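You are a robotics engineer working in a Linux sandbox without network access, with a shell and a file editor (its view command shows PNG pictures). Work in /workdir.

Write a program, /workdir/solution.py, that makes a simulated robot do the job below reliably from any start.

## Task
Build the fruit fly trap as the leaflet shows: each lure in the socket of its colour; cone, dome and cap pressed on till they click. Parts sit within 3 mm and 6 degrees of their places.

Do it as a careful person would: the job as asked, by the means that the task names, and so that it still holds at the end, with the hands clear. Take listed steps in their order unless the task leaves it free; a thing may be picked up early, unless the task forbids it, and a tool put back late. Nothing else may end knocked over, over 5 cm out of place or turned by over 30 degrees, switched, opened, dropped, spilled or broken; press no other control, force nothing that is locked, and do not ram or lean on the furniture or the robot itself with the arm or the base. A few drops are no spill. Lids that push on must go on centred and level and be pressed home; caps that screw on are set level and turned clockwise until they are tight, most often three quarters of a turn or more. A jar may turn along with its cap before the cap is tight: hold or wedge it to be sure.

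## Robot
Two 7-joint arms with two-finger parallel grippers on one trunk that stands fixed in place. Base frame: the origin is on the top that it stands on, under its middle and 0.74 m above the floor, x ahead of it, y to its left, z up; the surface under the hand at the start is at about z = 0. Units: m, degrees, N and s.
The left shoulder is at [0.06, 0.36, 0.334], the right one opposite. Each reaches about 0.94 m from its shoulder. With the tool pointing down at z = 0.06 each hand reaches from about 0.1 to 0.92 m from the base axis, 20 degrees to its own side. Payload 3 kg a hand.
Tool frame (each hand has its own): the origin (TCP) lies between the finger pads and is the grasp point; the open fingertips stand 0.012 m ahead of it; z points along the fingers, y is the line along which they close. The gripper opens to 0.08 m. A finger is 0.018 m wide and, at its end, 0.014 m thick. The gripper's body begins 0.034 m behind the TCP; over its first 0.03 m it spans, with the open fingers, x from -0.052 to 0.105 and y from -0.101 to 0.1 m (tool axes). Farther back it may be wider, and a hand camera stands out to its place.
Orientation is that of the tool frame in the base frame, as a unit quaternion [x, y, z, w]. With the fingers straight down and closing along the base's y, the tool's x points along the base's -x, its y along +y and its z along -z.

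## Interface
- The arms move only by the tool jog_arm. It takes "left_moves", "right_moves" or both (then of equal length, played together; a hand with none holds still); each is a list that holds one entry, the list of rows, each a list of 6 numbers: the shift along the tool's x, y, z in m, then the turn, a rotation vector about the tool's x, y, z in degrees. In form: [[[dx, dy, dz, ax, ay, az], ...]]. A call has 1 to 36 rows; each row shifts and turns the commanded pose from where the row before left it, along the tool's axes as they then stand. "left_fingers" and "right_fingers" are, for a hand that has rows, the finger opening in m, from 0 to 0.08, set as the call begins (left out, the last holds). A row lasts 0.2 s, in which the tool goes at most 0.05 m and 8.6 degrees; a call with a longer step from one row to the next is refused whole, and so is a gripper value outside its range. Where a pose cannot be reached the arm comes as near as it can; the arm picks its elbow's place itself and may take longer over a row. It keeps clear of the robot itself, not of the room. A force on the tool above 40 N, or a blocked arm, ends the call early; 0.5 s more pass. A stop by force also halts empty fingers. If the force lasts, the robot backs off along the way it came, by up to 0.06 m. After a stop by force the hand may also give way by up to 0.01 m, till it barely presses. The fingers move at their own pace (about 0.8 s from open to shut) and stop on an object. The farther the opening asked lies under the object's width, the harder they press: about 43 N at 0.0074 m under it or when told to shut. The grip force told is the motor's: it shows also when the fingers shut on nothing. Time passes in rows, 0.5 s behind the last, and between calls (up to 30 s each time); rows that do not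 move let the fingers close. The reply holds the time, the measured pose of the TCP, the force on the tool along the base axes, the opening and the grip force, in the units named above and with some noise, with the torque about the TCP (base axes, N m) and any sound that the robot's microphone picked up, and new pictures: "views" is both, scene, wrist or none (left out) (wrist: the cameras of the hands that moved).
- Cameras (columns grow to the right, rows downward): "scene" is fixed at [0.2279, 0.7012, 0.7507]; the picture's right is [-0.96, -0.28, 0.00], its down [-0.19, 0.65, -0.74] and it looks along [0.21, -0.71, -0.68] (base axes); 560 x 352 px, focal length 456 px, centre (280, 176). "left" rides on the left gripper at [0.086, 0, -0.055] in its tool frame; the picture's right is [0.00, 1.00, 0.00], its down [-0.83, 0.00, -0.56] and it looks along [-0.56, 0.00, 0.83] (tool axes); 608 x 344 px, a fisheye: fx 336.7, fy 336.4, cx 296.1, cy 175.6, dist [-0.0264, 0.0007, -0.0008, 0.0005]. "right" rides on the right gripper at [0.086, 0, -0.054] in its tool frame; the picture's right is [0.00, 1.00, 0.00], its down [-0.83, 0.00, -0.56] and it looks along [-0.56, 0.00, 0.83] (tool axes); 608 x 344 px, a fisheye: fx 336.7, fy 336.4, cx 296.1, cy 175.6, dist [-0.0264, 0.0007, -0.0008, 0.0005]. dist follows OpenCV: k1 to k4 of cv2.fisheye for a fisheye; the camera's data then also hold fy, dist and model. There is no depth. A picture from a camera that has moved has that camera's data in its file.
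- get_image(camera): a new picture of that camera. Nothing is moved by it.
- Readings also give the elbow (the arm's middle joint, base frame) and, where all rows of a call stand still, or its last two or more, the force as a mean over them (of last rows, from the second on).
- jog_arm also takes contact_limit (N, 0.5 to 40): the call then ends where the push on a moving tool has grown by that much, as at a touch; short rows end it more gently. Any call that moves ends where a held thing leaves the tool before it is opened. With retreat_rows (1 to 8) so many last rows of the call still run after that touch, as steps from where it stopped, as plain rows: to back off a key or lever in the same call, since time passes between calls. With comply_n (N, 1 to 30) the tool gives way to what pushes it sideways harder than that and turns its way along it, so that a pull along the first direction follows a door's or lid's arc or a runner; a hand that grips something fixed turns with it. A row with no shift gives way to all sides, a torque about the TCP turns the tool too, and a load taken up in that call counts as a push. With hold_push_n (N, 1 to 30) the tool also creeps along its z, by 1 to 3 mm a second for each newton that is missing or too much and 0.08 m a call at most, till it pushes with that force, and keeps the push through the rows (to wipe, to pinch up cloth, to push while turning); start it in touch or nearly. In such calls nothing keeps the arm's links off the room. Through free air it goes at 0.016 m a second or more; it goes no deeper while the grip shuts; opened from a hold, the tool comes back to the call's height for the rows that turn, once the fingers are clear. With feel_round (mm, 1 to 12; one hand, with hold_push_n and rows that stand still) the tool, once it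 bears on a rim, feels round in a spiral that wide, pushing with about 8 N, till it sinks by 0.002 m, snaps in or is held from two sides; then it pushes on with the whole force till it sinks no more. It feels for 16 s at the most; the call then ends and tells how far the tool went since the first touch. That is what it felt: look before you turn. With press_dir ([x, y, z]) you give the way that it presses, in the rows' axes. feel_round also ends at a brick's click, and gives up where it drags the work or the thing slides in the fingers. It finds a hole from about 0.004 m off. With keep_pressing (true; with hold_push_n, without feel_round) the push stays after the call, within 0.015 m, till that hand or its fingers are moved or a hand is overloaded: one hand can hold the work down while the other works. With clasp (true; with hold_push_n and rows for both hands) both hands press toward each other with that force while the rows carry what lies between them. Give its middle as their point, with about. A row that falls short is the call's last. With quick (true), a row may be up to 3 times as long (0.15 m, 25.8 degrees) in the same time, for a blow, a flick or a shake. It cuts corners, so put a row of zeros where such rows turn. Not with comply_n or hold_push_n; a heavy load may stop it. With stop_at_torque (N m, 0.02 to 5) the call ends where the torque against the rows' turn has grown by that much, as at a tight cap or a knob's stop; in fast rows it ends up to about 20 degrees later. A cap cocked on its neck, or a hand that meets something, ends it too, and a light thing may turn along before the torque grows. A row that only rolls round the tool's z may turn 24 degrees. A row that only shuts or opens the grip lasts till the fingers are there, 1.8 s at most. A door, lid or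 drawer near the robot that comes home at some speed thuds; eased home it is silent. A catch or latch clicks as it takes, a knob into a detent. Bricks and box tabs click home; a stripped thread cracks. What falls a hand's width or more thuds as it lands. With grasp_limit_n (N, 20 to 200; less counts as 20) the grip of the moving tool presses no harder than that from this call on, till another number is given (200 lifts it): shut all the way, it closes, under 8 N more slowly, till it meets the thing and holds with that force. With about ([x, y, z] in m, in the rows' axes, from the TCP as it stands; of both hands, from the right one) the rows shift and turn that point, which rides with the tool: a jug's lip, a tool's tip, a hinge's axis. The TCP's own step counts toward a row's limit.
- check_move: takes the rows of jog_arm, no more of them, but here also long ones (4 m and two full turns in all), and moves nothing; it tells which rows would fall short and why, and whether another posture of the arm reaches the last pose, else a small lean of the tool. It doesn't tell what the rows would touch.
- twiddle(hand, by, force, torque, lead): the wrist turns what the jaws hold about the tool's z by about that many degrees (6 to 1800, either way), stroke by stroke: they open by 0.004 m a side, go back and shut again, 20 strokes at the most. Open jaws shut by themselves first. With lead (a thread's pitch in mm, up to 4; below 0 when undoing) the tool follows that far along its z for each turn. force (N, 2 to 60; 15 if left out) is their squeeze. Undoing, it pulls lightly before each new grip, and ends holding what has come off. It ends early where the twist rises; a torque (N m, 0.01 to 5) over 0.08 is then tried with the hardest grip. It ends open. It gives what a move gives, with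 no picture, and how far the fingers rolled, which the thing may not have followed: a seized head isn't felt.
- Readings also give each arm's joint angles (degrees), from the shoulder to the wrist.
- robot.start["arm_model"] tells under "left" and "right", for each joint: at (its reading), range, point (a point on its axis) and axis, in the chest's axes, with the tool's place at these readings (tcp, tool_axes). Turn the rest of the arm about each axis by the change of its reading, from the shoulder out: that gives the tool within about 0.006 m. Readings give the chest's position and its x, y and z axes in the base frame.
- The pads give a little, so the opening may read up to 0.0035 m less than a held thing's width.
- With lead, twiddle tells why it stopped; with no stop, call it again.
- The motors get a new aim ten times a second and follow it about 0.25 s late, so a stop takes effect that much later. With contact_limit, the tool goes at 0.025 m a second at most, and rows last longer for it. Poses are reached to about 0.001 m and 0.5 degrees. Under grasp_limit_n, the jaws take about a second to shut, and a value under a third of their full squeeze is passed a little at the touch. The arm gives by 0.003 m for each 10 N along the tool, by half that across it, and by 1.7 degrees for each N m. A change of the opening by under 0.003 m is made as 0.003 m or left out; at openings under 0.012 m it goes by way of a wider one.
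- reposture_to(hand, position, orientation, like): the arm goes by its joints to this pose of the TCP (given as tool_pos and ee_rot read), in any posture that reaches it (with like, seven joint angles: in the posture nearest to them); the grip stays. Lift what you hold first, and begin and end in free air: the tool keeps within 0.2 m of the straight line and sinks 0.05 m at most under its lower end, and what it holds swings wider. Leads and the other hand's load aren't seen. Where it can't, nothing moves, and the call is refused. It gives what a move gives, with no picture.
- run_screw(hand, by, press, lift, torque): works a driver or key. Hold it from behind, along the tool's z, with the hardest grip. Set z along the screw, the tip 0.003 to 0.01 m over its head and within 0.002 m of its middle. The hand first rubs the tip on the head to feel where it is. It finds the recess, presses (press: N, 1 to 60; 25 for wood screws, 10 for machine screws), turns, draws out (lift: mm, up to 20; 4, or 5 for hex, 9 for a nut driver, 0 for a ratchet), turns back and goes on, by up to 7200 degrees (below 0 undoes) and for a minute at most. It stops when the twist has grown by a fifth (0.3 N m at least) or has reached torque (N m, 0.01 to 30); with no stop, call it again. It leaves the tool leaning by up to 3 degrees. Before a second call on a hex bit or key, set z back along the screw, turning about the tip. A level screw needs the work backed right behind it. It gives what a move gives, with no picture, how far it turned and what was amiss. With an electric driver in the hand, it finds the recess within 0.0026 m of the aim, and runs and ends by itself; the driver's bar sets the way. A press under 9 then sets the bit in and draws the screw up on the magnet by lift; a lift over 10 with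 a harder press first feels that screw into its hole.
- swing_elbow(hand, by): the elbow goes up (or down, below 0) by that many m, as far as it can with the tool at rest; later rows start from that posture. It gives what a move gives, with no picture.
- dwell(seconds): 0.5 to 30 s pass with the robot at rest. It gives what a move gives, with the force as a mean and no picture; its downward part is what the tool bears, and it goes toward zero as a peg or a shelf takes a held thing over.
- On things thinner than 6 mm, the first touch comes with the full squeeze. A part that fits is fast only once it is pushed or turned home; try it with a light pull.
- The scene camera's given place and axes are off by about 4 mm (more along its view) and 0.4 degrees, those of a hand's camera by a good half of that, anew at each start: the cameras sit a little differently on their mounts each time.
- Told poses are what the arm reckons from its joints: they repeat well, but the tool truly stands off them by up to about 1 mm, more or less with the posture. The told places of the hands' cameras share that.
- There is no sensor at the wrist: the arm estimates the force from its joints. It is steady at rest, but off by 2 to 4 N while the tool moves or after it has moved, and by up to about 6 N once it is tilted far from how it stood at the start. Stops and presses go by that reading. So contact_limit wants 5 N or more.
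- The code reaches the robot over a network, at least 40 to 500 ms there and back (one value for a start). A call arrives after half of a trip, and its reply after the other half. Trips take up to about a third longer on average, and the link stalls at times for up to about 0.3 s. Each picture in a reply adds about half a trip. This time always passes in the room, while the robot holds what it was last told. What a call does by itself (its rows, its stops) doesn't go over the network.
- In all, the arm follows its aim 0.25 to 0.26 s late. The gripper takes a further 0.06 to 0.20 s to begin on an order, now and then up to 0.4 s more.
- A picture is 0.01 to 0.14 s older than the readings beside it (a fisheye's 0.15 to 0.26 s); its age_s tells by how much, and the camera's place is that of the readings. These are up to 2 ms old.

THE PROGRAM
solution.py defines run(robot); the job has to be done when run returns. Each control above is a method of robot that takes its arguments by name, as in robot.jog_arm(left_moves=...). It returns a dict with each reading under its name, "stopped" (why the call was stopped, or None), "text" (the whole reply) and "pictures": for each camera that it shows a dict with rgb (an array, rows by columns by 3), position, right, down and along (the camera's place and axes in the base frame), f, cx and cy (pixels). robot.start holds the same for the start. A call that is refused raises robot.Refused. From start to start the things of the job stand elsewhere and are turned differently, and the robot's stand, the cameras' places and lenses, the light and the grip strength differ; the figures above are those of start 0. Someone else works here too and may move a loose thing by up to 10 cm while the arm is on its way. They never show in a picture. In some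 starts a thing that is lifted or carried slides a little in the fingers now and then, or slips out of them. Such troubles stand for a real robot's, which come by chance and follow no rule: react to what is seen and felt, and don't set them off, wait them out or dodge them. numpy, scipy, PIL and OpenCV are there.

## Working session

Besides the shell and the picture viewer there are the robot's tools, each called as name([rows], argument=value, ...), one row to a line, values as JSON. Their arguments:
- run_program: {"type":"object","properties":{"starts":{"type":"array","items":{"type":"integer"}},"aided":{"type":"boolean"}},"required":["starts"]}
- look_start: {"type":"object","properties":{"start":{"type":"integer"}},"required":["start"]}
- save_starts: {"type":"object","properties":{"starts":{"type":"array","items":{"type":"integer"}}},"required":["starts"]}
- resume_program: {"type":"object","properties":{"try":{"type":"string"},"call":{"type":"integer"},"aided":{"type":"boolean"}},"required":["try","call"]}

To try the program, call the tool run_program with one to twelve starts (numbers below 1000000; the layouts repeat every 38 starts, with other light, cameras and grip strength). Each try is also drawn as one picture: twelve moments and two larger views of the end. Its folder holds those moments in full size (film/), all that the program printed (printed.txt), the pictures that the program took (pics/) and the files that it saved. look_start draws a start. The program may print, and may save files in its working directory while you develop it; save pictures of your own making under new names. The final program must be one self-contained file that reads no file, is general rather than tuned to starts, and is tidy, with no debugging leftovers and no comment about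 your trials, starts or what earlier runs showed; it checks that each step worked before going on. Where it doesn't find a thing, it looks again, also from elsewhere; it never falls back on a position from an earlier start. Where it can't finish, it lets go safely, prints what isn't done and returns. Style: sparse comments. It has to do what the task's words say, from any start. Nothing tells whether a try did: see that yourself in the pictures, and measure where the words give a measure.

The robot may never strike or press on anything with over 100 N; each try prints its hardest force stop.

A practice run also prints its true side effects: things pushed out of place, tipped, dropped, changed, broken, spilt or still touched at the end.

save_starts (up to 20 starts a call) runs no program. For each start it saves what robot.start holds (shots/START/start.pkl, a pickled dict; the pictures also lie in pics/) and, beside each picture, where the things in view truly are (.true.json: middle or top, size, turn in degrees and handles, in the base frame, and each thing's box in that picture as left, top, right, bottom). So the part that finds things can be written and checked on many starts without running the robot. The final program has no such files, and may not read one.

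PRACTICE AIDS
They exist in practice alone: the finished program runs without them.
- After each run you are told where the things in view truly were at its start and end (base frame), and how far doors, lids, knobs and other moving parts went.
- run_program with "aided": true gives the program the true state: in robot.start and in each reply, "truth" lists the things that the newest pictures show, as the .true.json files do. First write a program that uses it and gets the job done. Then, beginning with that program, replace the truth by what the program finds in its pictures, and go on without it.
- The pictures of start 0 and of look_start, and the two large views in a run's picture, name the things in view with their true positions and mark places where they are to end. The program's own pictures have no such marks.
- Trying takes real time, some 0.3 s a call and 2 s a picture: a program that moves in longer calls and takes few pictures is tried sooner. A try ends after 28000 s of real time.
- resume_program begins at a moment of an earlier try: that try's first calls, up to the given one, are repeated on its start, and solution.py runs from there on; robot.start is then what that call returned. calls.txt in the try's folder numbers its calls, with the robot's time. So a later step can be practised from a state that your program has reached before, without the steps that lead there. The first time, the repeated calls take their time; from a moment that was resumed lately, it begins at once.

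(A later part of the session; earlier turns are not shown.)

View /workdir/pics/a.png

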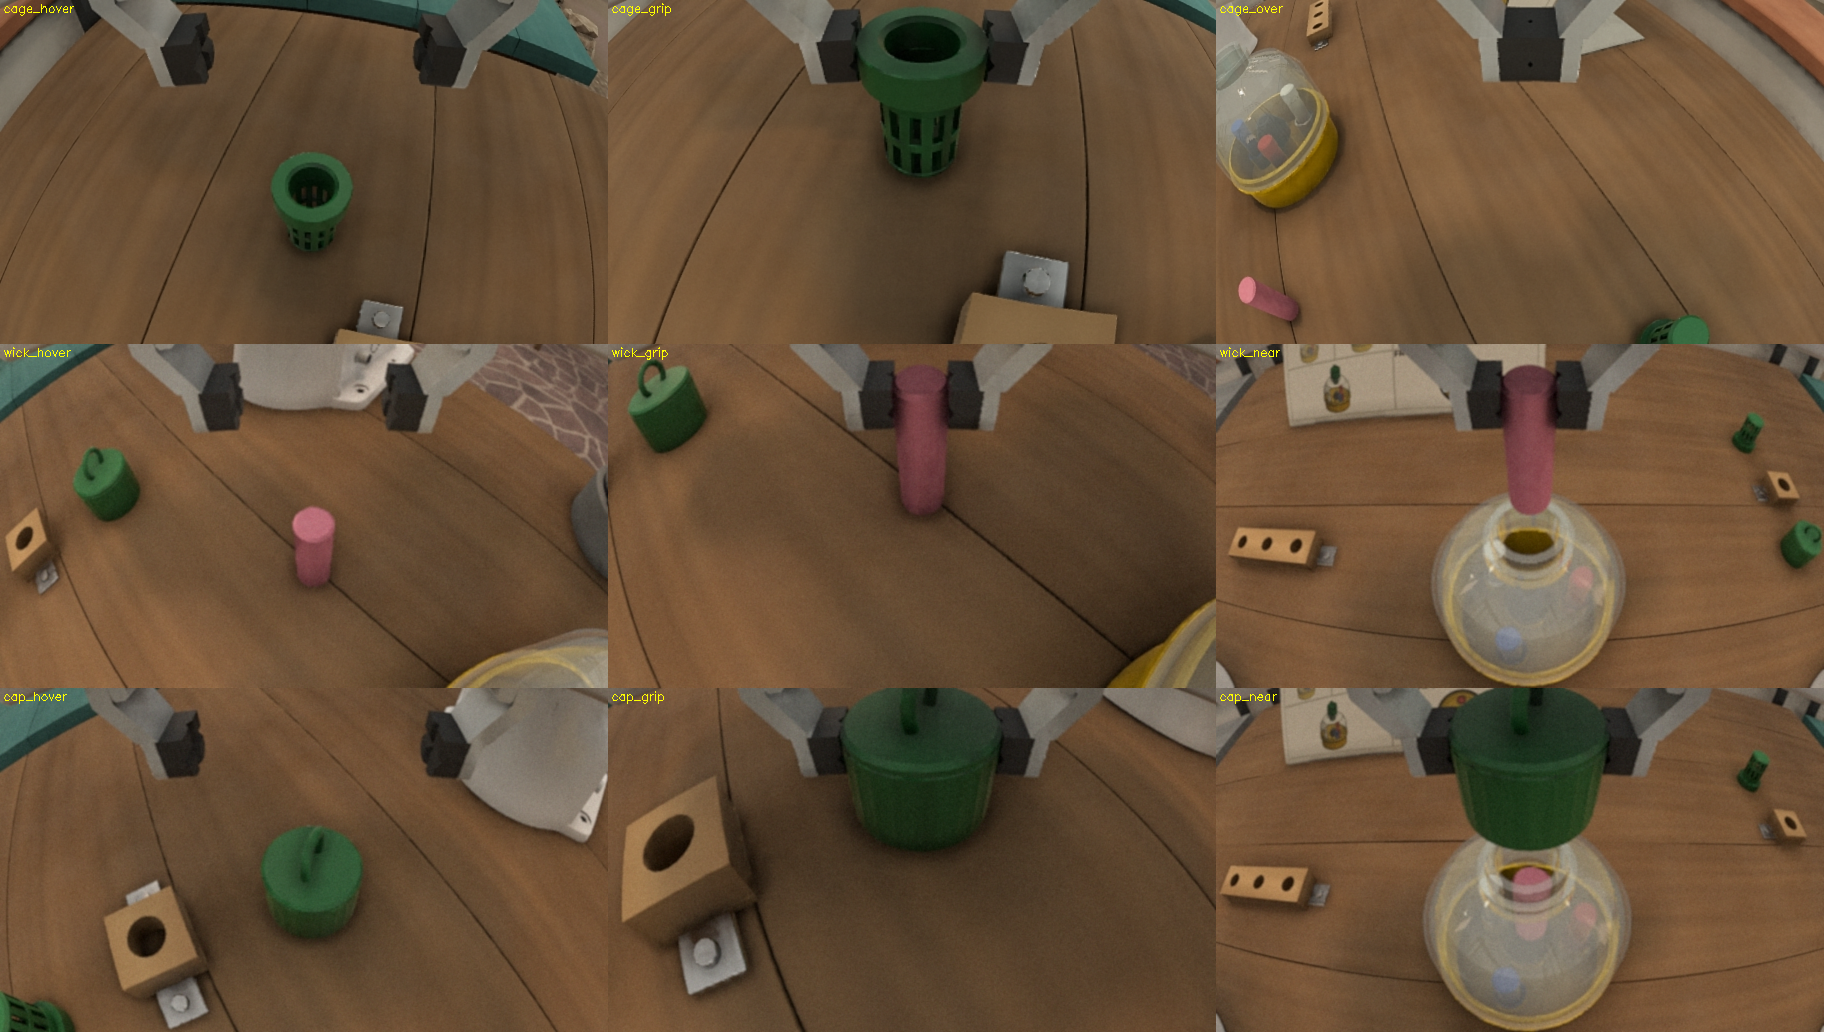

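View /workdir/pics/b.png

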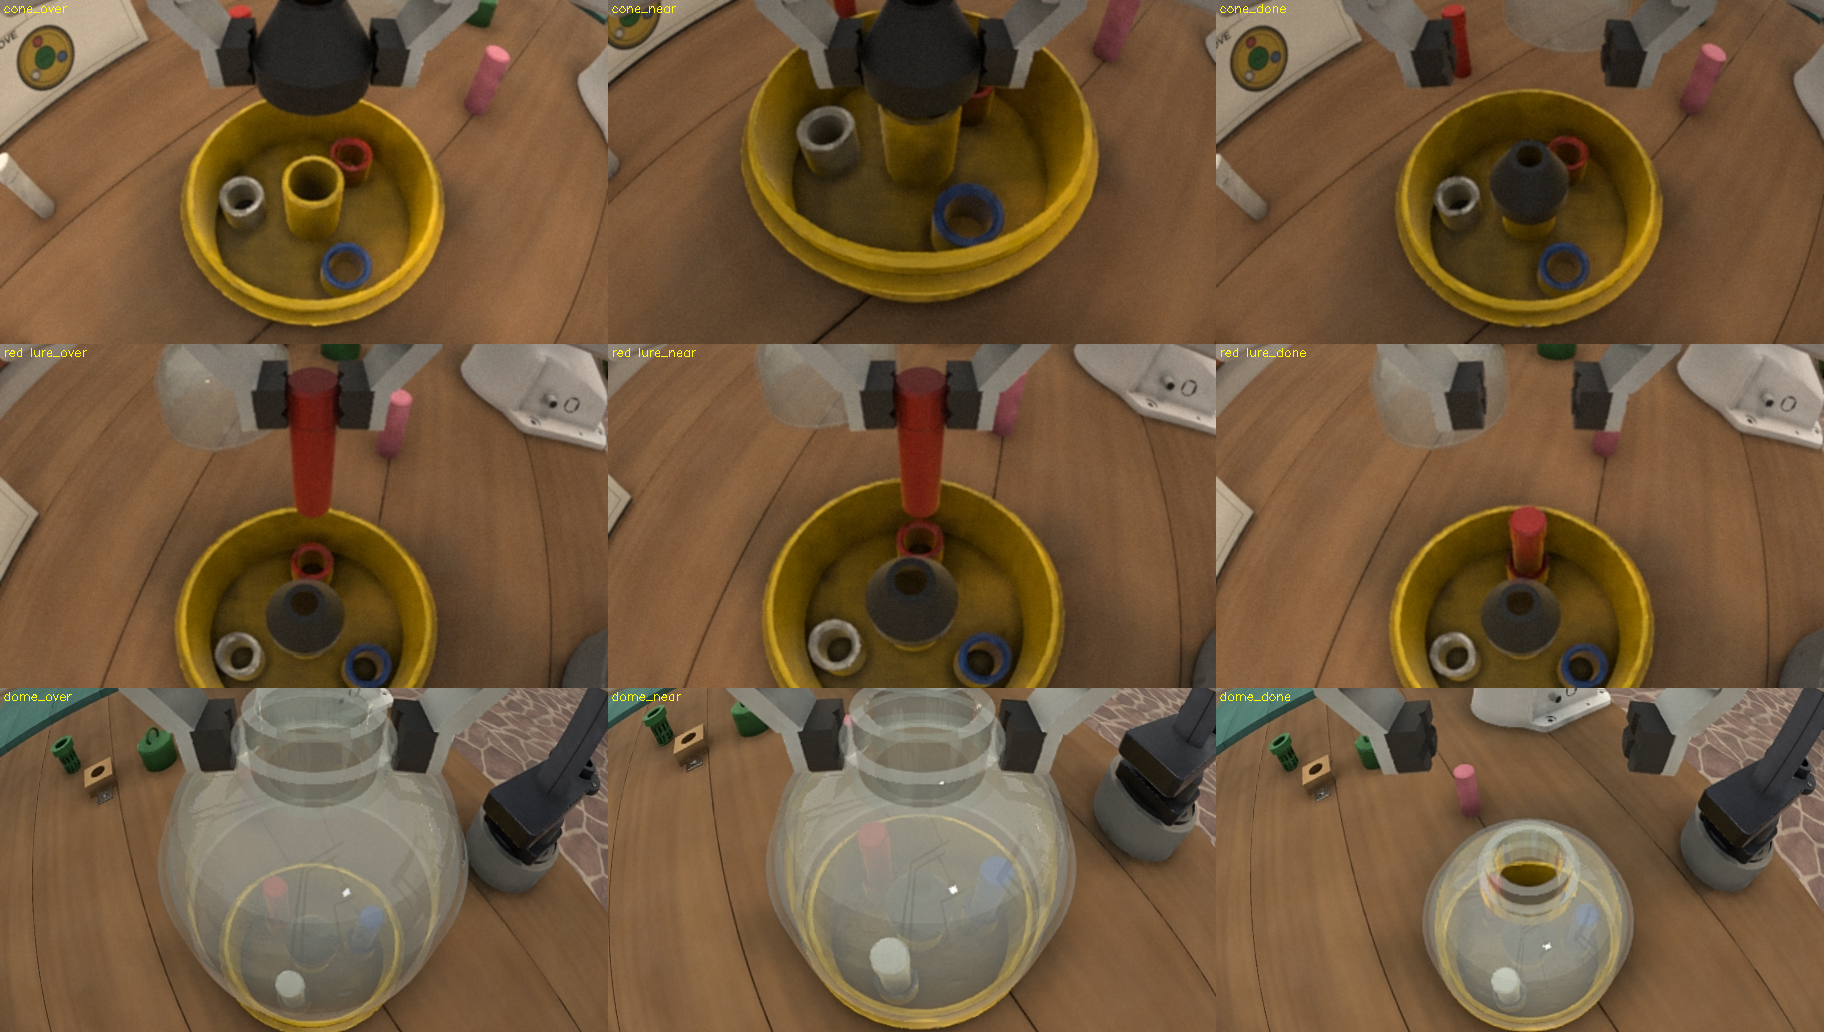

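```bash
cd /workdir; ls; ls src dev runs; wc -l src/* dev/*; cat src/a_head.py src/b_arm.py
```

```text
dev
montage.py
pics
runs
shots
solution.py
src
start0
tab.py
dev:
base.py
cam.py
exp1.py
exp2.py
exp3.py
exp4.py
kin.py
mont.py
plot.py
pm.py
t.py
tab2.py
truth.py

runs:
002_start1
004_start0
005_start0
006_start22
006_start24
006_start7
007_start7

src:
a_head.py
b_arm.py
c_world.py
d_plan.py
   45 src/a_head.py
  120 src/b_arm.py
  130 src/c_world.py
   96 src/d_plan.py
   33 dev/base.py
   29 dev/cam.py
   34 dev/exp1.py
   73 dev/exp2.py
   81 dev/exp3.py
   81 dev/exp4.py
   57 dev/kin.py
   10 dev/mont.py
   23 dev/plot.py
    9 dev/pm.py
   14 dev/t.py
   13 dev/tab2.py
    7 dev/truth.py
  855 total
"""Builds the fruit fly trap: cone, three lures, dome, wick cage, wick, cap."""
from dataclasses import dataclass, field, replace

import cv2
import numpy as np
from scipy.ndimage import map_coordinates
from scipy.sparse.csgraph import dijkstra
from scipy.spatial.transform import Rotation

HANDS = ("left", "right")
UP = np.array([0.0, 0.0, 1.0])
TOOL_DOWN = np.diag([-1.0, 1.0, -1.0])


def norm(v):
    return np.sqrt((np.asarray(v) ** 2).sum(-1))


def unit(v):
    return v / np.maximum(norm(v), 1e-12)[..., None]


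def dot(a, b):
    return (a * b).sum(-1)


def turn(axis, degrees):
    return Rotation.from_rotvec(np.multiply.outer(np.radians(degrees), axis)).as_matrix()


def hand_down(yaw=0.0, pitch=0.0):
    return turn(UP, yaw) @ TOOL_DOWN @ turn([0, 1, 0], pitch)


def frame_about(axis):
    """A rotation whose z is the axis and whose y is level."""
    side = np.cross(UP, axis)
    side = unit(side) if norm(side) > 1e-6 else np.array([0.0, 1.0, 0.0])
    return np.column_stack([np.cross(side, axis), side, axis])


def angle_between(a, b):
    return np.degrees(np.arccos(np.clip(dot(a, b), -1, 1)))


# ---------------------------------------------------------------- arms

# The chain is the right arm's; the left arm is its mirror image.
UPPER_ARM, FOREARM, ELBOW_SET, WRIST_SET, TOOL_LENGTH = 0.316, 0.384, 0.0825, 0.088, 0.207
SHOULDER = np.array([0.06, -0.36, 0.334])
CHAIN = [(0, 0, 0), (0, 0, -1), (0, UPPER_ARM, 1), (ELBOW_SET, 0, 1),
         (-ELBOW_SET, FOREARM, -1), (0, 0, 1), (WRIST_SET, TOOL_LENGTH, 1)]
MIRROR = {"left": np.array([1.0, -1.0, 1.0]), "right": np.ones(3)}
READING_SIGN = np.array([1, 1, 1, -1, 1, -1, 1])
READING_ZERO = np.array([0, 0, 0, 0, 0, 180, 180])
Q_LOW = np.radians([-164, -99, -164, -174, -164, 1, -29])
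Q_HIGH = np.radians([164, 99, 164, -6, 164, 213, 299])
PARKED = np.radians([-25, -30, 0, -105, 0, 80, 155])

# Spheres (x, y, z, radius) that fill each link, in the link's frame.
LINK_SPHERES = [
    [(0, -.075, 0, .058), (0, -.03, 0, .058), (0, -.025, -.065, .056), (0, 0, -.12, .058), (0, 0, -.17, .058)],
    [(0, 0, .03, .058), (0, 0, .075, .058), (0, -.065, .025, .056), (0, -.12, 0, .058), (0, -.17, 0, .058)],
    [(0, 0, -.1, .058), (.025, .015, -.06, .055), (.08, .06, 0, .053), (.08, .02, 0, .053)],
    [(0, 0, .02, .053), (0, 0, .06, .053), (-.055, .05, .02, .055), (-.0825, .1, 0, .058)],
    [(0, 0, -.23, .058), (0, .025, -.19, .052), (0, .06, -.145, .038), (0, .08, -.105, .034),
     (0, .087, -.06, .04), (0, .08, 0, .05), (0, .04, 0, .05)],
    [(0, 0, -.005, .05), (.045, 0, 0, .05), (.088, .035, 0, .05), (.088, -.015, 0, .046)],
    [(0, 0, -.135, .048), (-.02, -.066, -.128, .025), (.02, -.066, -.128, .025), (0, 0, -.1, .038)],
]
LINK_OF = np.concatenate([[i] * len(spheres) for i, spheres in enumerate(LINK_SPHERES)])
LINK_BALLS = np.concatenate(LINK_SPHERES)
HAND_BODY = np.array(
    [(x, y, -.043, .009) for x in (-.012, .012) for y in np.linspace(-.093, .093, 17)]
    + [(0, y, z, .023) for z in (-.062, -.092) for y in np.linspace(-.082, .082, 7)]
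    + [(-.041, y, z, .015) for y in (-.01, .01) for z in (-.056, -.07)]
    + [(.092, y, -.065, .02) for y in (-.009, .009)] + [(.065, 0, -.078, .012), (.043, 0, -.087, .012)])


def finger_spheres(opening):
    half = ([(x, y, z, .005) for x in (-.004, .004) for y in (.005, .01) for z in (.007, -.001)]
            + [(0, .014, -.012, .009), (0, .018, -.024, .01)])
    return np.array([(x, side * (y + opening / 2), z, r) for side in (-1, 1) for x, y, z, r in half])


def carried(spheres, p, R):
    """Centres (n, m, 3) of spheres that ride on the frames p, R."""
    return p[:, None] + spheres[:, :3] @ R.transpose(0, 2, 1)


def link_frames(hand, q):
    q = np.atleast_2d(q)
    x, y, z = (np.tile(e, (len(q), 1)) for e in np.eye(3))
    p, places, axes = SHOULDER, [], []
    for i, (a, d, twist) in enumerate(CHAIN):
        if twist:
            y, z = twist * z, -twist * y
        p = p + a * x + d * z
        c, s = np.cos(q[:, i:i + 1]), np.sin(q[:, i:i + 1])
        x, y = c * x + s * y, c * y - s * x
        places.append(p)
        axes.append(np.stack([x, y, z], -1))
    return np.stack(places, 1) * MIRROR[hand], np.stack(axes, 1) * MIRROR[hand][:, None]


def tool_pose(hand, q):
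    places, axes = link_frames(hand, q)
    return places[:, -1], axes[:, -1] * MIRROR[hand]


def link_centres(hand, q):
    places, axes = link_frames(hand, q)
    return places[:, LINK_OF] + (axes[:, LINK_OF] @ LINK_BALLS[:, :3, None])[..., 0]


def robot_spheres(hand, q, opening):
    """Centres and radii of one whole arm."""
    tool = np.vstack([HAND_BODY, finger_spheres(opening)])
    centres = np.vstack([link_centres(hand, q)[0], carried(tool, *tool_pose(hand, q))[0]])
    return centres, np.r_[LINK_BALLS[:, 3], tool[:, 3]]


def inverse_kinematics(hand, p, R, q7):
    """Postures (n, 4 k, 7) for n poses and k angles of the last joint; NaN where there is none."""
    m = MIRROR[hand]
    p, R = (p * m)[:, None], (R * m * m[:, None])[:, None]
    q7 = np.broadcast_to(q7, (len(p), np.shape(q7)[-1]))
    x6 = R[..., 0] * np.cos(q7)[..., None] - R[..., 1] * np.sin(q7)[..., None]
    y6 = -R[..., 2]
    span = p + TOOL_LENGTH * y6 - WRIST_SET * x6 - SHOULDER
    upper, fore = np.hypot(UPPER_ARM, ELBOW_SET), np.hypot(FOREARM, ELBOW_SET)
    found = []
    with np.errstate(invalid="ignore"):
        q4 = (np.arccos((upper ** 2 + fore ** 2 - dot(span, span)) / (2 * upper * fore))
              + np.arctan2(UPPER_ARM, ELBOW_SET) + np.arctan2(FOREARM, ELBOW_SET) - 2 * np.pi)
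        c4, s4 = np.cos(q4)[..., None], np.sin(q4)[..., None]
        along = FOREARM - ELBOW_SET * s4 + UPPER_ARM * c4
        across = ELBOW_SET * (c4 - 1) + UPPER_ARM * s4
        a, b = dot(span, x6), dot(span, y6)
        for wrist in (1, -1):
            q6 = (np.arctan2(a, b) + wrist * np.arccos(along[..., 0] / np.hypot(a, b)) + 1) % (2 * np.pi) - 1
            c6, s6 = np.cos(q6)[..., None], np.sin(q6)[..., None]
            z5, x5 = x6 * s6 + y6 * c6, x6 * c6 - y6 * s6
            x4 = unit((span - along * z5) * np.sign(across))
            q5 = np.arctan2(-dot(x5, np.cross(x4, z5)), dot(x5, x4))
            x3, z3 = x4 * c4 - z5 * s4, x4 * s4 + z5 * c4
            for shoulder in (1, -1):
                q1 = np.arctan2(shoulder * z3[..., 1], shoulder * z3[..., 0])
                q2 = shoulder * np.arccos(z3[..., 2])
                z2 = np.stack([-np.sin(q1), np.cos(q1), 0 * q1], -1)
                q3 = np.arctan2(dot(x3, z2), dot(x3, np.cross(z2, z3)))
                found.append(np.stack([q1, q2, q3, q4, q5, q6, q7], -1))
    return np.concatenate(found, 1)


def posture_cost(q):
    """Low for an upright arm that is far from its joint limits; infinite outside them."""
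    room = np.degrees(np.minimum(q - Q_LOW, Q_HIGH - q))
    tight = np.maximum(0, 1 - room / [25, 20, 25, 12, 25, 20, 25]) ** 2
    stretched = np.maximum(0, np.degrees(q[..., 3]) + 45) / 15
    twisted = 0.25 * q[..., 2] ** 2 + 0.3 * q[..., 4] ** 2 + 0.1 * q[..., 0] ** 2
    cost = 4 * tight.sum(-1) + stretched ** 2 + twisted + np.maximum(0, np.abs(q[..., 1]) - 1.2) * 2
    return np.where((room > 2.5).all(-1), cost, np.inf)
```

```bash
cd /workdir; cat src/c_world.py src/d_plan.py
```

```text
# ---------------------------------------------------------------- parts and obstacles

BOWL, CONE, DOME, CAGE, WICK, CAP = "bowl", "cone", "dome", "cage", "wick", "cap"
RED, WHITE, BLUE = "red lure", "white lure", "blue lure"
LURES = (RED, WHITE, BLUE)
SOCKET_ANGLE = {RED: 90, WHITE: 210, BLUE: 330}
SOCKET_CIRCLE = 0.040

# Each part as stacked rings (inner radius, outer radius, bottom, top).
BULK = {
    BOWL: [(.058, .068, 0, .048), (0, .052, 0, .025), (0, .015, 0, .045)],
    CONE: [(0, .019, 0, .014), (0, .017, 0, .022), (0, .013, 0, .030)],
    DOME: [(0, .067, 0, .058), (0, .061, 0, .068), (0, .055, 0, .075), (0, .045, 0, .081),
           (0, .033, 0, .086), (0, .0245, 0, .108)],
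    CAGE: [(0, .019, .040, .054), (0, .015, 0, .054)],
    WICK: [(0, .010, 0, .060)],
    CAP: [(0, .0245, 0, .042), (0, .013, 0, .057)],
    **{lure: [(0, .0085, 0, .064)] for lure in LURES},
}


@dataclass
class Pose:
    """Where a round part is: the middle of its underside, its axis and, for the bowl, its turn."""
    foot: np.ndarray
    axis: np.ndarray = field(default_factory=UP.copy)
    yaw: float = 0.0

    def at(self, height):
        return self.foot + height * self.axis

    def into_base(self, p, R):
        return replace(self, foot=p + R @ self.foot, axis=R @ self.axis)

    def into_tool(self, p, R):
        return replace(self, foot=R.T @ (self.foot - p), axis=R.T @ self.axis)


def load_spheres(name, pose):
    """Spheres that wrap a held part."""
    if name == DOME:
        ring = np.linspace(0, 2 * np.pi, 16, endpoint=False)
        balls = [(.052 * np.cos(a), .052 * np.sin(a), z, .017) for a in ring for z in (.014, .045)]
        balls.append((0, 0, .045, .045))
    else:
        radius, height = np.max(BULK[name], 0)[[1, 3]]
        balls = [(0, 0, z, radius * 1.1) for z in np.linspace(.7 * radius, height - radius, 6)]
    balls = np.array(balls)
    return np.column_stack([pose.foot + balls[:, :3] @ frame_about(pose.axis).T, balls[:, 3]])


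def box(centre, half, R=np.eye(3)):
    return np.array(centre, float), np.array(half, float), R


# The robot's own feet and the camera post between them.
POST = Pose(np.array([-.01, 0, .1]), unit(np.array([-.155, 0, .71])))
FIXED_RINGS = [(Pose(np.zeros(3)), (0, .052, 0, .09)), (POST, (0, .022, 0, .95))] + [
    (Pose(SHOULDER * MIRROR[hand] * [1, 1, 0]), ring)
    for hand in HANDS for ring in ((0, .076, 0, .08), (0, .062, 0, .15))]
FIXED_BOXES = [box([-.018, 0, .098], [.095, .032, .02]), box([-.12, 0, .9], [.07, .1, .07])] + [
    box(np.array(centre) * MIRROR[hand], half) for hand in HANDS
    for centre, half in (([-.005, -.36, .012], [.095, .095, .014]), ([-.01, -.36, .04], [.075, .07, .045]))]
ROOM_FRONT, ROOM_SIDE, ROOM_LOW = 0.86, 0.88, 0.42


class Obstacles:
    """Distances to all that one arm has to keep clear of."""

    def __init__(self, parts, boxes, other_arm):
        rings = [(pose, ring) for name, pose in parts.items() for ring in BULK[name]]
        self.rings = [(pose, ring, 0.0) for pose, ring in rings] + [(pose, ring, .008) for pose, ring in FIXED_RINGS]
        self.boxes = [(*b, 0.0) for b in boxes] + [(*b, .008) for b in FIXED_BOXES]
        self.other_arm = other_arm

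    def distance(self, X, radii):
        """Least gap of each row of spheres (n, m, 3), the table left out."""
        gap = np.minimum(ROOM_FRONT - X[..., 0], np.maximum(ROOM_SIDE - np.abs(X[..., 1]), X[..., 2] - ROOM_LOW))
        low, high = X.min((0, 1)) - .13, X.max((0, 1)) + .13
        for pose, (inner, outer, bottom, top), pad in self.rings:
            ends = np.array([pose.at(bottom), pose.at(top)])
            if (ends.min(0) - outer > high).any() or (ends.max(0) + outer < low).any():
                continue
            d = X - pose.foot
            z = d @ pose.axis
            r = np.sqrt(np.maximum(dot(d, d) - z * z, 0))
            out = np.hypot(np.maximum(np.maximum(r - outer, inner - r), 0),
                           np.maximum(np.maximum(z - top, bottom - z), 0))
            gap = np.minimum(gap, out - pad)
        for centre, half, R, pad in self.boxes:
            reach = np.abs(R) @ half
            if (centre - reach < high).all() and (centre + reach > low).all():
                gap = np.minimum(gap, norm(np.maximum(np.abs((X - centre) @ R) - half, 0)) - pad)
        centres, sizes = self.other_arm
        near = ((centres + sizes[:, None] > low) & (centres - sizes[:, None] < high)).all(1)
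        if near.any():
            gap = np.minimum(gap, (pair_distances(X, centres[near]) - sizes[near]).min(-1) - .015)
        return (gap - radii).min(-1)

    def hand_gap(self, p, R, opening, load=None):
        """Clearance of the hand, and of what it holds, at the poses p, R."""
        fingers = finger_spheres(opening)
        spheres = np.vstack([HAND_BODY, fingers] + ([] if load is None else [load]))
        X = carried(spheres, p, R)
        height = X[..., 2] - spheres[:, 3]
        height[:, :len(HAND_BODY)] -= .004
        height[:, len(HAND_BODY):] += .012  # fingertips and load work right down to the table
        return np.minimum(self.distance(X, spheres[:, 3]), height.min(1))

    def arm_gap(self, hand, q, load=None):
        """Clearance of the links from the room and of the arm from itself."""
        X, radii = link_centres(hand, q), LINK_BALLS[:, 3]
        moving, root, far = LINK_OF >= 2, LINK_OF <= 1, LINK_OF >= 4
        gap = self.distance(X[:, moving], radii[moving]) - .008
        gap = np.minimum(gap, (X[:, moving, 2] - radii[moving]).min(1) - .04)
        tool = np.vstack([HAND_BODY[::2], finger_spheres(.06)[::5]] + ([] if load is None else [load]))
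        T = carried(tool, *tool_pose(hand, q))
        pairs = [(X[:, far], radii[far], root, .004), (T, tool[:, 3], LINK_OF <= 2, .008),
                 (T, tool[:, 3], (LINK_OF == 3) | (LINK_OF == 4), 0.0)]
        for centres, sizes, others, pad in pairs:
            apart = pair_distances(centres, X[:, others]) - sizes[:, None] - radii[others]
            gap = np.minimum(gap, apart.min((1, 2)) - pad)
        return gap


def pair_distances(A, B):
    squares = dot(A, A)[..., None] + dot(B, B)[..., None, :] - 2 * A @ np.swapaxes(B, -1, -2)
    return np.sqrt(np.maximum(squares, 0))


# ---------------------------------------------------------------- planning

LAST_JOINT = np.linspace(Q_LOW[6], Q_HIGH[6], 66)


def gap_cost(gap, least, easy):
    return np.where(gap > least, 5 * np.maximum(0, (easy - gap) / (easy - least)) ** 2, np.inf)


def best_postures(hand, obstacles, p, R, near=None, pull=0.1, load=None, tries=5):
    """The best free posture for each pose, and its cost."""
    n = len(p)
    close = near is not None and pull >= 1
    q7 = near[:, 6:] + np.radians(np.linspace(-30, 30, 25)) if close else LAST_JOINT
    Q = inverse_kinematics(hand, p, R, q7)
    cost = posture_cost(Q)
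    if near is not None:
        cost = cost + pull * np.nan_to_num(((Q - near[:, None]) ** 2).sum(-1))
    order = np.argsort(cost, 1)[:, (np.arange(tries) ** 1.6).astype(int)]
    Q, cost = np.take_along_axis(Q, order[..., None], 1), np.take_along_axis(cost, order, 1)
    valid = np.isfinite(cost)
    if valid.any():
        cost[valid] += gap_cost(obstacles.arm_gap(hand, Q[valid], load), .003, .03)
    best = cost.argmin(1)
    return np.nan_to_num(Q[np.arange(n), best]), cost[np.arange(n), best]


def posture_along(hand, obstacles, p, R, shifts, near=None, load=None):
    """Postures at the poses p and, one from the other, at the poses shifted from them; the worst cost."""
    q, cost = best_postures(hand, obstacles, p, R, near, load=load)
    chain = [q]
    for shift in shifts:
        q, step = best_postures(hand, obstacles, p + shift, R, chain[-1], 2.0, load)
        cost = np.maximum(cost, step)
        chain.append(q)
    return chain, cost


def find_route(hand, obstacles, start, goal, opening, load, rng, barred=()):
    """Joint waypoints from start to goal, by a lazily checked roadmap; None if there is no way."""
    def gaps(q):
        p, R = tool_pose(hand, q)
        return np.minimum(obstacles.hand_gap(p, R, opening, load), obstacles.arm_gap(hand, q, load) + .012)

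    ends = np.array([start, goal])
    end_p, end_R = tool_pose(hand, ends)
    end_gap = gaps(ends) - .004

    def free(q):
        p, R = tool_pose(hand, q)
        away = norm(p[:, None] - end_p) + .15 * norm((R[:, None] - end_R).reshape(len(q), 2, 9))
        return gaps(q) > np.minimum(.03, (end_gap + .12 * away).min(1))

    def passable(a, b):
        if any(np.abs(a - u).max() + np.abs(b - v).max() < .15 for u, v in barred):
            return False
        share = np.linspace(0, 1, 3 + int(np.abs(b - a).sum() / .06))[:, None]
        q = a + (b - a) * share
        p = tool_pose(hand, q)[0]
        stray = norm(p - p[0] - (p[-1] - p[0]) * share).max()
        return stray < .14 and p[:, 2].min() > min(p[0, 2], p[-1, 2]) - .03 and free(q).all()

    if passable(start, goal):
        return [goal]
    nodes = [start, goal]
    for rise in (.04, .08, .14, .22):
        q, cost = best_postures(hand, obstacles, end_p + rise * UP, end_R, ends, 1.0, load)
        nodes += list(q[np.isfinite(cost)])
    seeds = np.array(nodes + [PARKED])
    for spread in (.12, .3, .5):
        a, b = seeds[rng.integers(len(seeds), size=(2, 110))]
        q = a + (b - a) * rng.random((110, 1)) + rng.normal(0, spread, (110, 7))
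        q = q[np.isfinite(posture_cost(q))]
        nodes += list(q[free(q)])
        N = np.array(nodes)
        p = tool_pose(hand, N)[0]
        length = (norm((N[:, None] - N) * [1, 1, .7, .8, .5, .5, .25]) + 3 * norm(p[:, None] - p) + .25
                  + .6 * (p[:, None, 2] + p[:, 2]))
        checked = set()
        for _ in range(250):
            total, before = dijkstra(length, indices=0, return_predecessors=True)
            if not np.isfinite(total[1]):
                break
            path = [1]
            while path[0]:
                path.insert(0, before[path[0]])
            for edge in zip(path, path[1:]):
                if edge not in checked and not passable(N[edge[0]], N[edge[1]]):
                    length[edge] = length[edge[::-1]] = np.inf
                    break
                checked.add(edge)
            else:
                return list(N[path[1:]])
    return None
```

```bash
cd /workdir; cat dev/exp3.py; cat dev/cam.py dev/truth.py dev/mont.py dev/pm.py
```

```text
import pickle
NAMES = {'trap bowl':BOWL,'black entry cone':CONE,'clear dome':DOME,'green wick cage':CAGE,'pink wick':WICK,'green hanger cap':CAP,RED:RED,WHITE:WHITE,BLUE:BLUE}
def leaflet_boxes(c, yaw):
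    Rz = turn(UP, yaw+90); out=[]
    R = Rz @ turn([0,1,0], 35)
    foot = np.array([c[0],c[1],0]) + Rz @ [-.0965,0,0]
    return [box(foot + R @ [.03,0,.16], [.032,.212,.165], R), box(foot+Rz@[.1,0,0],[.1,.212,.01],Rz)]
class X:
    def __init__(s, robot):
        s.r=robot; s.last=robot.start; s.parts={}; s.boxes=[]; s.open={h:.08 for h in HANDS}; s.load={h:None for h in HANDS}; s.rng=np.random.default_rng(0); s.T={}; s.n=0
        s.absorb(robot.start)
    def absorb(s, r):
        for t in r.get('truth',[]):
            c=np.array(t['centre'])
            if t['name']=='leaflet': s.boxes=leaflet_boxes(c,t['yaw'])
            else:
                n=NAMES[t['name']]; s.T[n]=t; s.parts[n]=Pose(c-UP*t['size'][2]/2, yaw=t['yaw'])
    def q(s,h): return np.radians(READING_SIGN*np.array(s.last[h+'_joint angles'])+READING_ZERO)
    def pose(s,h): return np.array(s.last[h+'_tool_pos']), Rotation.from_quat(s.last[h+'_ee_rot']).as_matrix()
    def obs(s,h,skip=()):
        o='left' if h=='right' else 'right'
        return Obstacles({n:p for n,p in s.parts.items() if n not in skip}, s.boxes, robot_spheres(o,s.q(o),.08))
    def travel(s,h,q,skip=()):
        route=find_route(h,s.obs(h,skip),s.q(h),q,s.open[h],s.load[h],s.rng)
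        for w in route:
            p,R=tool_pose(h,w); t=s.last['time']
            s.last=s.r.reposture_to(hand=h,position=p[0].tolist(),orientation=Rotation.from_matrix(R[0]).as_quat().tolist(),like=((np.degrees(w)-READING_ZERO)*READING_SIGN).tolist())
            print(' hop',h,p[0].round(3),'dt %.1f'%(s.last['time']-t),'qerr',np.degrees(s.q(h)-w).round(),s.last['stopped'] or '')
    def jog(s,h,p,R=None,step=.02,still=0,fingers=None,**kw):
        p0,R0=s.pose(h); R=R0 if R is None else R
        rv=Rotation.from_matrix(R0.T@R).as_rotvec(); n=int(max(1,np.ceil(norm(p-p0)/step),np.ceil(np.degrees(norm(rv))/6)))
        rows=[np.r_[(R0@Rotation.from_rotvec(rv*i/n).as_matrix()).T@(p-p0)/n,np.degrees(rv)/n].tolist() for i in range(n)]+[[0.]*6]*still
        return s.rows(h,rows,fingers,**kw)
    def rows(s,h,rows,fingers=None,**kw):
        if fingers is not None: kw[h+'_fingers']=fingers; s.open[h]=fingers
        s.last=s.r.jog_arm(**{h+'_moves':[rows]},**kw); s.absorb(s.last); return s.last
    def snap(s,h,tag):
        s.rows(h,[[0.]*6]*2,views='wrist')
        pickle.dump(dict(pic=s.last['pictures'][h],read={k:v for k,v in s.last.items() if k!='pictures'}),open(f'{tag}.pkl','wb'))
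    def say(s,h,tag):
        r=s.last; extra=[l for l in r['text'].split('\n') if not l.startswith(('left_','right_','chest','time','left joints','right joints'))]
        print(tag,'t',r['time'],r[h+'_tool_pos'],'F',r[h+'_ft_force'],r.get(h+'_mean force',''),'w',r[h+'_grip_width'],r[h+'_finger_force'],extra)
    def options(s,h,p,opening,skip=(),load=None):
        yaw=np.arange(0,360,15.); R=hand_down(yaw); P=np.tile(p,(len(yaw),1)); ob=s.obs(h,skip)
        g=np.min([ob.hand_gap(P+d*UP,R,opening) for d in (0,.02,.05)],0)
        ch,c=posture_along(h,ob,P,R,[.04*UP,.08*UP]); c=c+gap_cost(g,.002,.02); i=c.argmin()
        return c[i],R[i],ch[-1][i]
def run(robot):
    x=X(robot); x.travel('left',PARKED); x.travel('right',PARKED); x.absorb(robot.get_image(camera='scene'))
    G={CONE:.0135,DOME:.1,CAGE:.054,WICK:.057,CAP:.032,RED:.06,WHITE:.06,BLUE:.06}
    W={CONE:.038,DOME:.049,CAGE:.038,WICK:.02,CAP:.049,RED:.017,WHITE:.017,BLUE:.017}
    top={CONE:.045,DOME:.048,CAGE:.15,WICK:.165,CAP:.175,RED:.048,WHITE:.048,BLUE:.048}
    low={CONE:.03,DOME:.035,CAGE:.105,WICK:.108,CAP:.135,RED:.002,WHITE:.002,BLUE:.002}
    def target(n):
        b=x.parts[BOWL]; t=b.foot*[1,1,0]
        if n in LURES: t=t+turn(UP,b.yaw+SOCKET_ANGLE[n])@[SOCKET_CIRCLE,0,0]
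        return t
    for n in [CONE,RED,WHITE,BLUE,DOME,CAGE,WICK,CAP]:
        print('=====',n); w=min(.08,W[n]+.028)
        o={h:(x.options(h,x.parts[n].at(G[n]),w),x.options(h,target(n)+UP*(low[n]+G[n]),W[n]+.01,skip=(n,))) for h in HANDS}
        h=min(HANDS,key=lambda h:o[h][0][0]+o[h][1][0]); print(h,{h:(o[h][0][0],o[h][1][0]) for h in HANDS})
        x.travel(h,o[h][0][2]); x.rows(h,[[0.]*6],w); x.snap(h,n+'_hover')
        c,R,q=x.options(h,x.parts[n].at(G[n]),w); x.travel(h,q); x.snap(h,n+'_hover2')
        q0=x.q(h); x.jog(h,x.parts[n].at(G[n]),R,contact_limit=10); print('q',np.degrees(q0).round(),np.degrees(x.q(h)).round()); x.say(h,'down')
        x.rows(h,[[0.]*6]*5,0.0,grasp_limit_n=200 if n in (CONE,DOME,CAP) else 25); x.snap(h,n+'_grip'); x.say(h,'grip'); x.open[h]=W[n]
        p,R=x.pose(h); x.load[h]=load_spheres(n,x.parts[n].into_tool(p,R))
        x.jog(h,p+.09*UP); x.snap(h,n+'_lift'); print(x.T[n],x.pose(h)[0])
        c,R,q=x.options(h,target(n)+UP*(low[n]+G[n]),W[n]+.01,skip=(n,))
        x.travel(h,q,(n,)); x.snap(h,n+'_over'); print(x.T[n],x.pose(h)[0])
        x.jog(h,target(n)+UP*(top[n]+G[n]+.008),R); x.snap(h,n+'_near'); print(x.T[n],x.T[BOWL],x.pose(h)[0])
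        x.jog(h,target(n)+UP*(low[n]+G[n]-.03),R,step=.004,contact_limit=7); x.say(h,'touch'); x.snap(h,n+'_touch'); x.say(h,' '); print(x.T[n])
        if n in (CONE,DOME,CAP):
            for i in range(14):
                x.rows(h,[[0,0,.0015,0,0,0]]+[[0.]*6]*2); x.say(h,'press')
                if x.last['stopped']: break
        else:
            x.rows(h,[[0.]*6]*10,hold_push_n=10); x.say(h,'push')
        x.snap(h,n+'_in'); x.say(h,'in'); print(x.T[n],x.T[BOWL])
        x.rows(h,[[0.]*6]*3,W[n]+.012); x.say(h,'open'); x.load[h]=None
        x.jog(h,x.pose(h)[0]+.08*UP); x.snap(h,n+'_done'); print(x.T[n],x.T[BOWL])
        x.travel(h,PARKED)
import numpy as np, cv2, json, pickle
class Cam:
    def __init__(s, pic):
        s.rgb = pic['rgb']; s.p = np.array(pic['position'], float)
        M = np.stack([pic['right'], pic['down'], pic['along']], 1).astype(float)
        u, _, vt = np.linalg.svd(M); s.R = u @ vt
        s.f = np.array([pic['f'], pic.get('fy', pic['f'])]); s.c = np.array([pic['cx'], pic['cy']])
        s.k = np.array(pic['dist']) if pic.get('model') == 'fisheye' else None
    def project(s, X):
        c = (np.asarray(X) - s.p) @ s.R
        if s.k is None: return c[..., :2] / c[..., 2:] * s.f + s.c
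        r = np.maximum(np.hypot(c[..., 0], c[..., 1]), 1e-9); t = np.arctan2(r, c[..., 2]); t2 = t*t
        td = t*(1 + t2*(s.k[0] + t2*(s.k[1] + t2*(s.k[2] + t2*s.k[3]))))
        return c[..., :2]*(td/r)[..., None]*s.f + s.c
def loadpng(path):
    d = json.load(open(path[:-4]+'.json')); d['rgb'] = cv2.imread(path)[:, :, ::-1].copy(); return d
def rect(cam, O, U, V, ur, vr, ppm=6, grid=10, gain=1.0):
    """image of the plane O+u*U+v*V (mm ranges); v up"""
    u = np.arange(ur[0]*ppm, ur[1]*ppm+1)/ppm; v = np.arange(vr[1]*ppm, vr[0]*ppm-1, -1)/ppm
    X = np.asarray(O) + u[None,:,None]*1e-3*np.asarray(U) + v[:,None,None]*1e-3*np.asarray(V)
    uv = cam.project(X).astype(np.float32)
    im = cv2.remap(cam.rgb, uv[...,0], uv[...,1], cv2.INTER_CUBIC)[:,:,::-1].copy()
    im = (np.clip(im/255.0,0,1)**(1/gain)*255).astype(np.uint8)
    for a in range(-300,301,grid):
        for b in range(-300,301,grid):
            x,y = int((a-ur[0])*ppm), int((vr[1]-b)*ppm)
            cv2.circle(im,(x,y),1,(0,255,255) if a and b else (0,0,255),-1)
        cv2.putText(im,str(a),(int((a-ur[0])*ppm)-8,10),0,.33,(255,255,0),1); cv2.putText(im,str(a),(0,int((vr[1]-a)*ppm)+4),0,.33,(255,255,0),1)
    return im
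import json,pickle,numpy as np
def truth(s):
    T={}
    for c in ['scene','left','right']:
        for t in json.load(open(f'/workdir/shots/{s}/pics/000_{c}.true.json'))['things']: T.setdefault(t['name'],t)
    return T
def start(s): return pickle.load(open(f'/workdir/shots/{s}/start.pkl','rb'))
import sys,cv2,numpy as np
out=sys.argv[1]; cols=int(sys.argv[2]); sc=float(sys.argv[3]); flip=int(sys.argv[4]); fs=sys.argv[5:]
ims=[]
for f in fs:
    im=cv2.imread(f)
    if flip: im=im[::-1,::-1]
    im=cv2.resize(im,(int(608*sc),int(344*sc)),interpolation=cv2.INTER_CUBIC)
    cv2.putText(im,'/'.join(f.split('/')[-3::2])[:-4],(3,12),0,0.4,(0,255,255),1); ims.append(im)
while len(ims)%cols: ims.append(ims[0]*0)
cv2.imwrite(out,np.vstack([np.hstack(ims[i:i+cols]) for i in range(0,len(ims),cols)]))
import sys,cv2,numpy as np,pickle
out=sys.argv[1]; cols=int(sys.argv[2]); sc=float(sys.argv[3]); R=sys.argv[4]
ims=[]
for f in sys.argv[5:]:
    im=pickle.load(open(f'{R}/{f}.pkl','rb'))['pic']['rgb'][::-1,::-1,::-1]
    im=cv2.resize(im,(int(608*sc),int(344*sc)),interpolation=cv2.INTER_CUBIC)
    cv2.putText(im,f,(3,12),0,0.4,(0,255,255),1); ims.append(im)
while len(ims)%cols: ims.append(ims[0]*0)
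cv2.imwrite(out,np.vstack([np.hstack(ims[i:i+cols]) for i in range(0,len(ims),cols)]))
```

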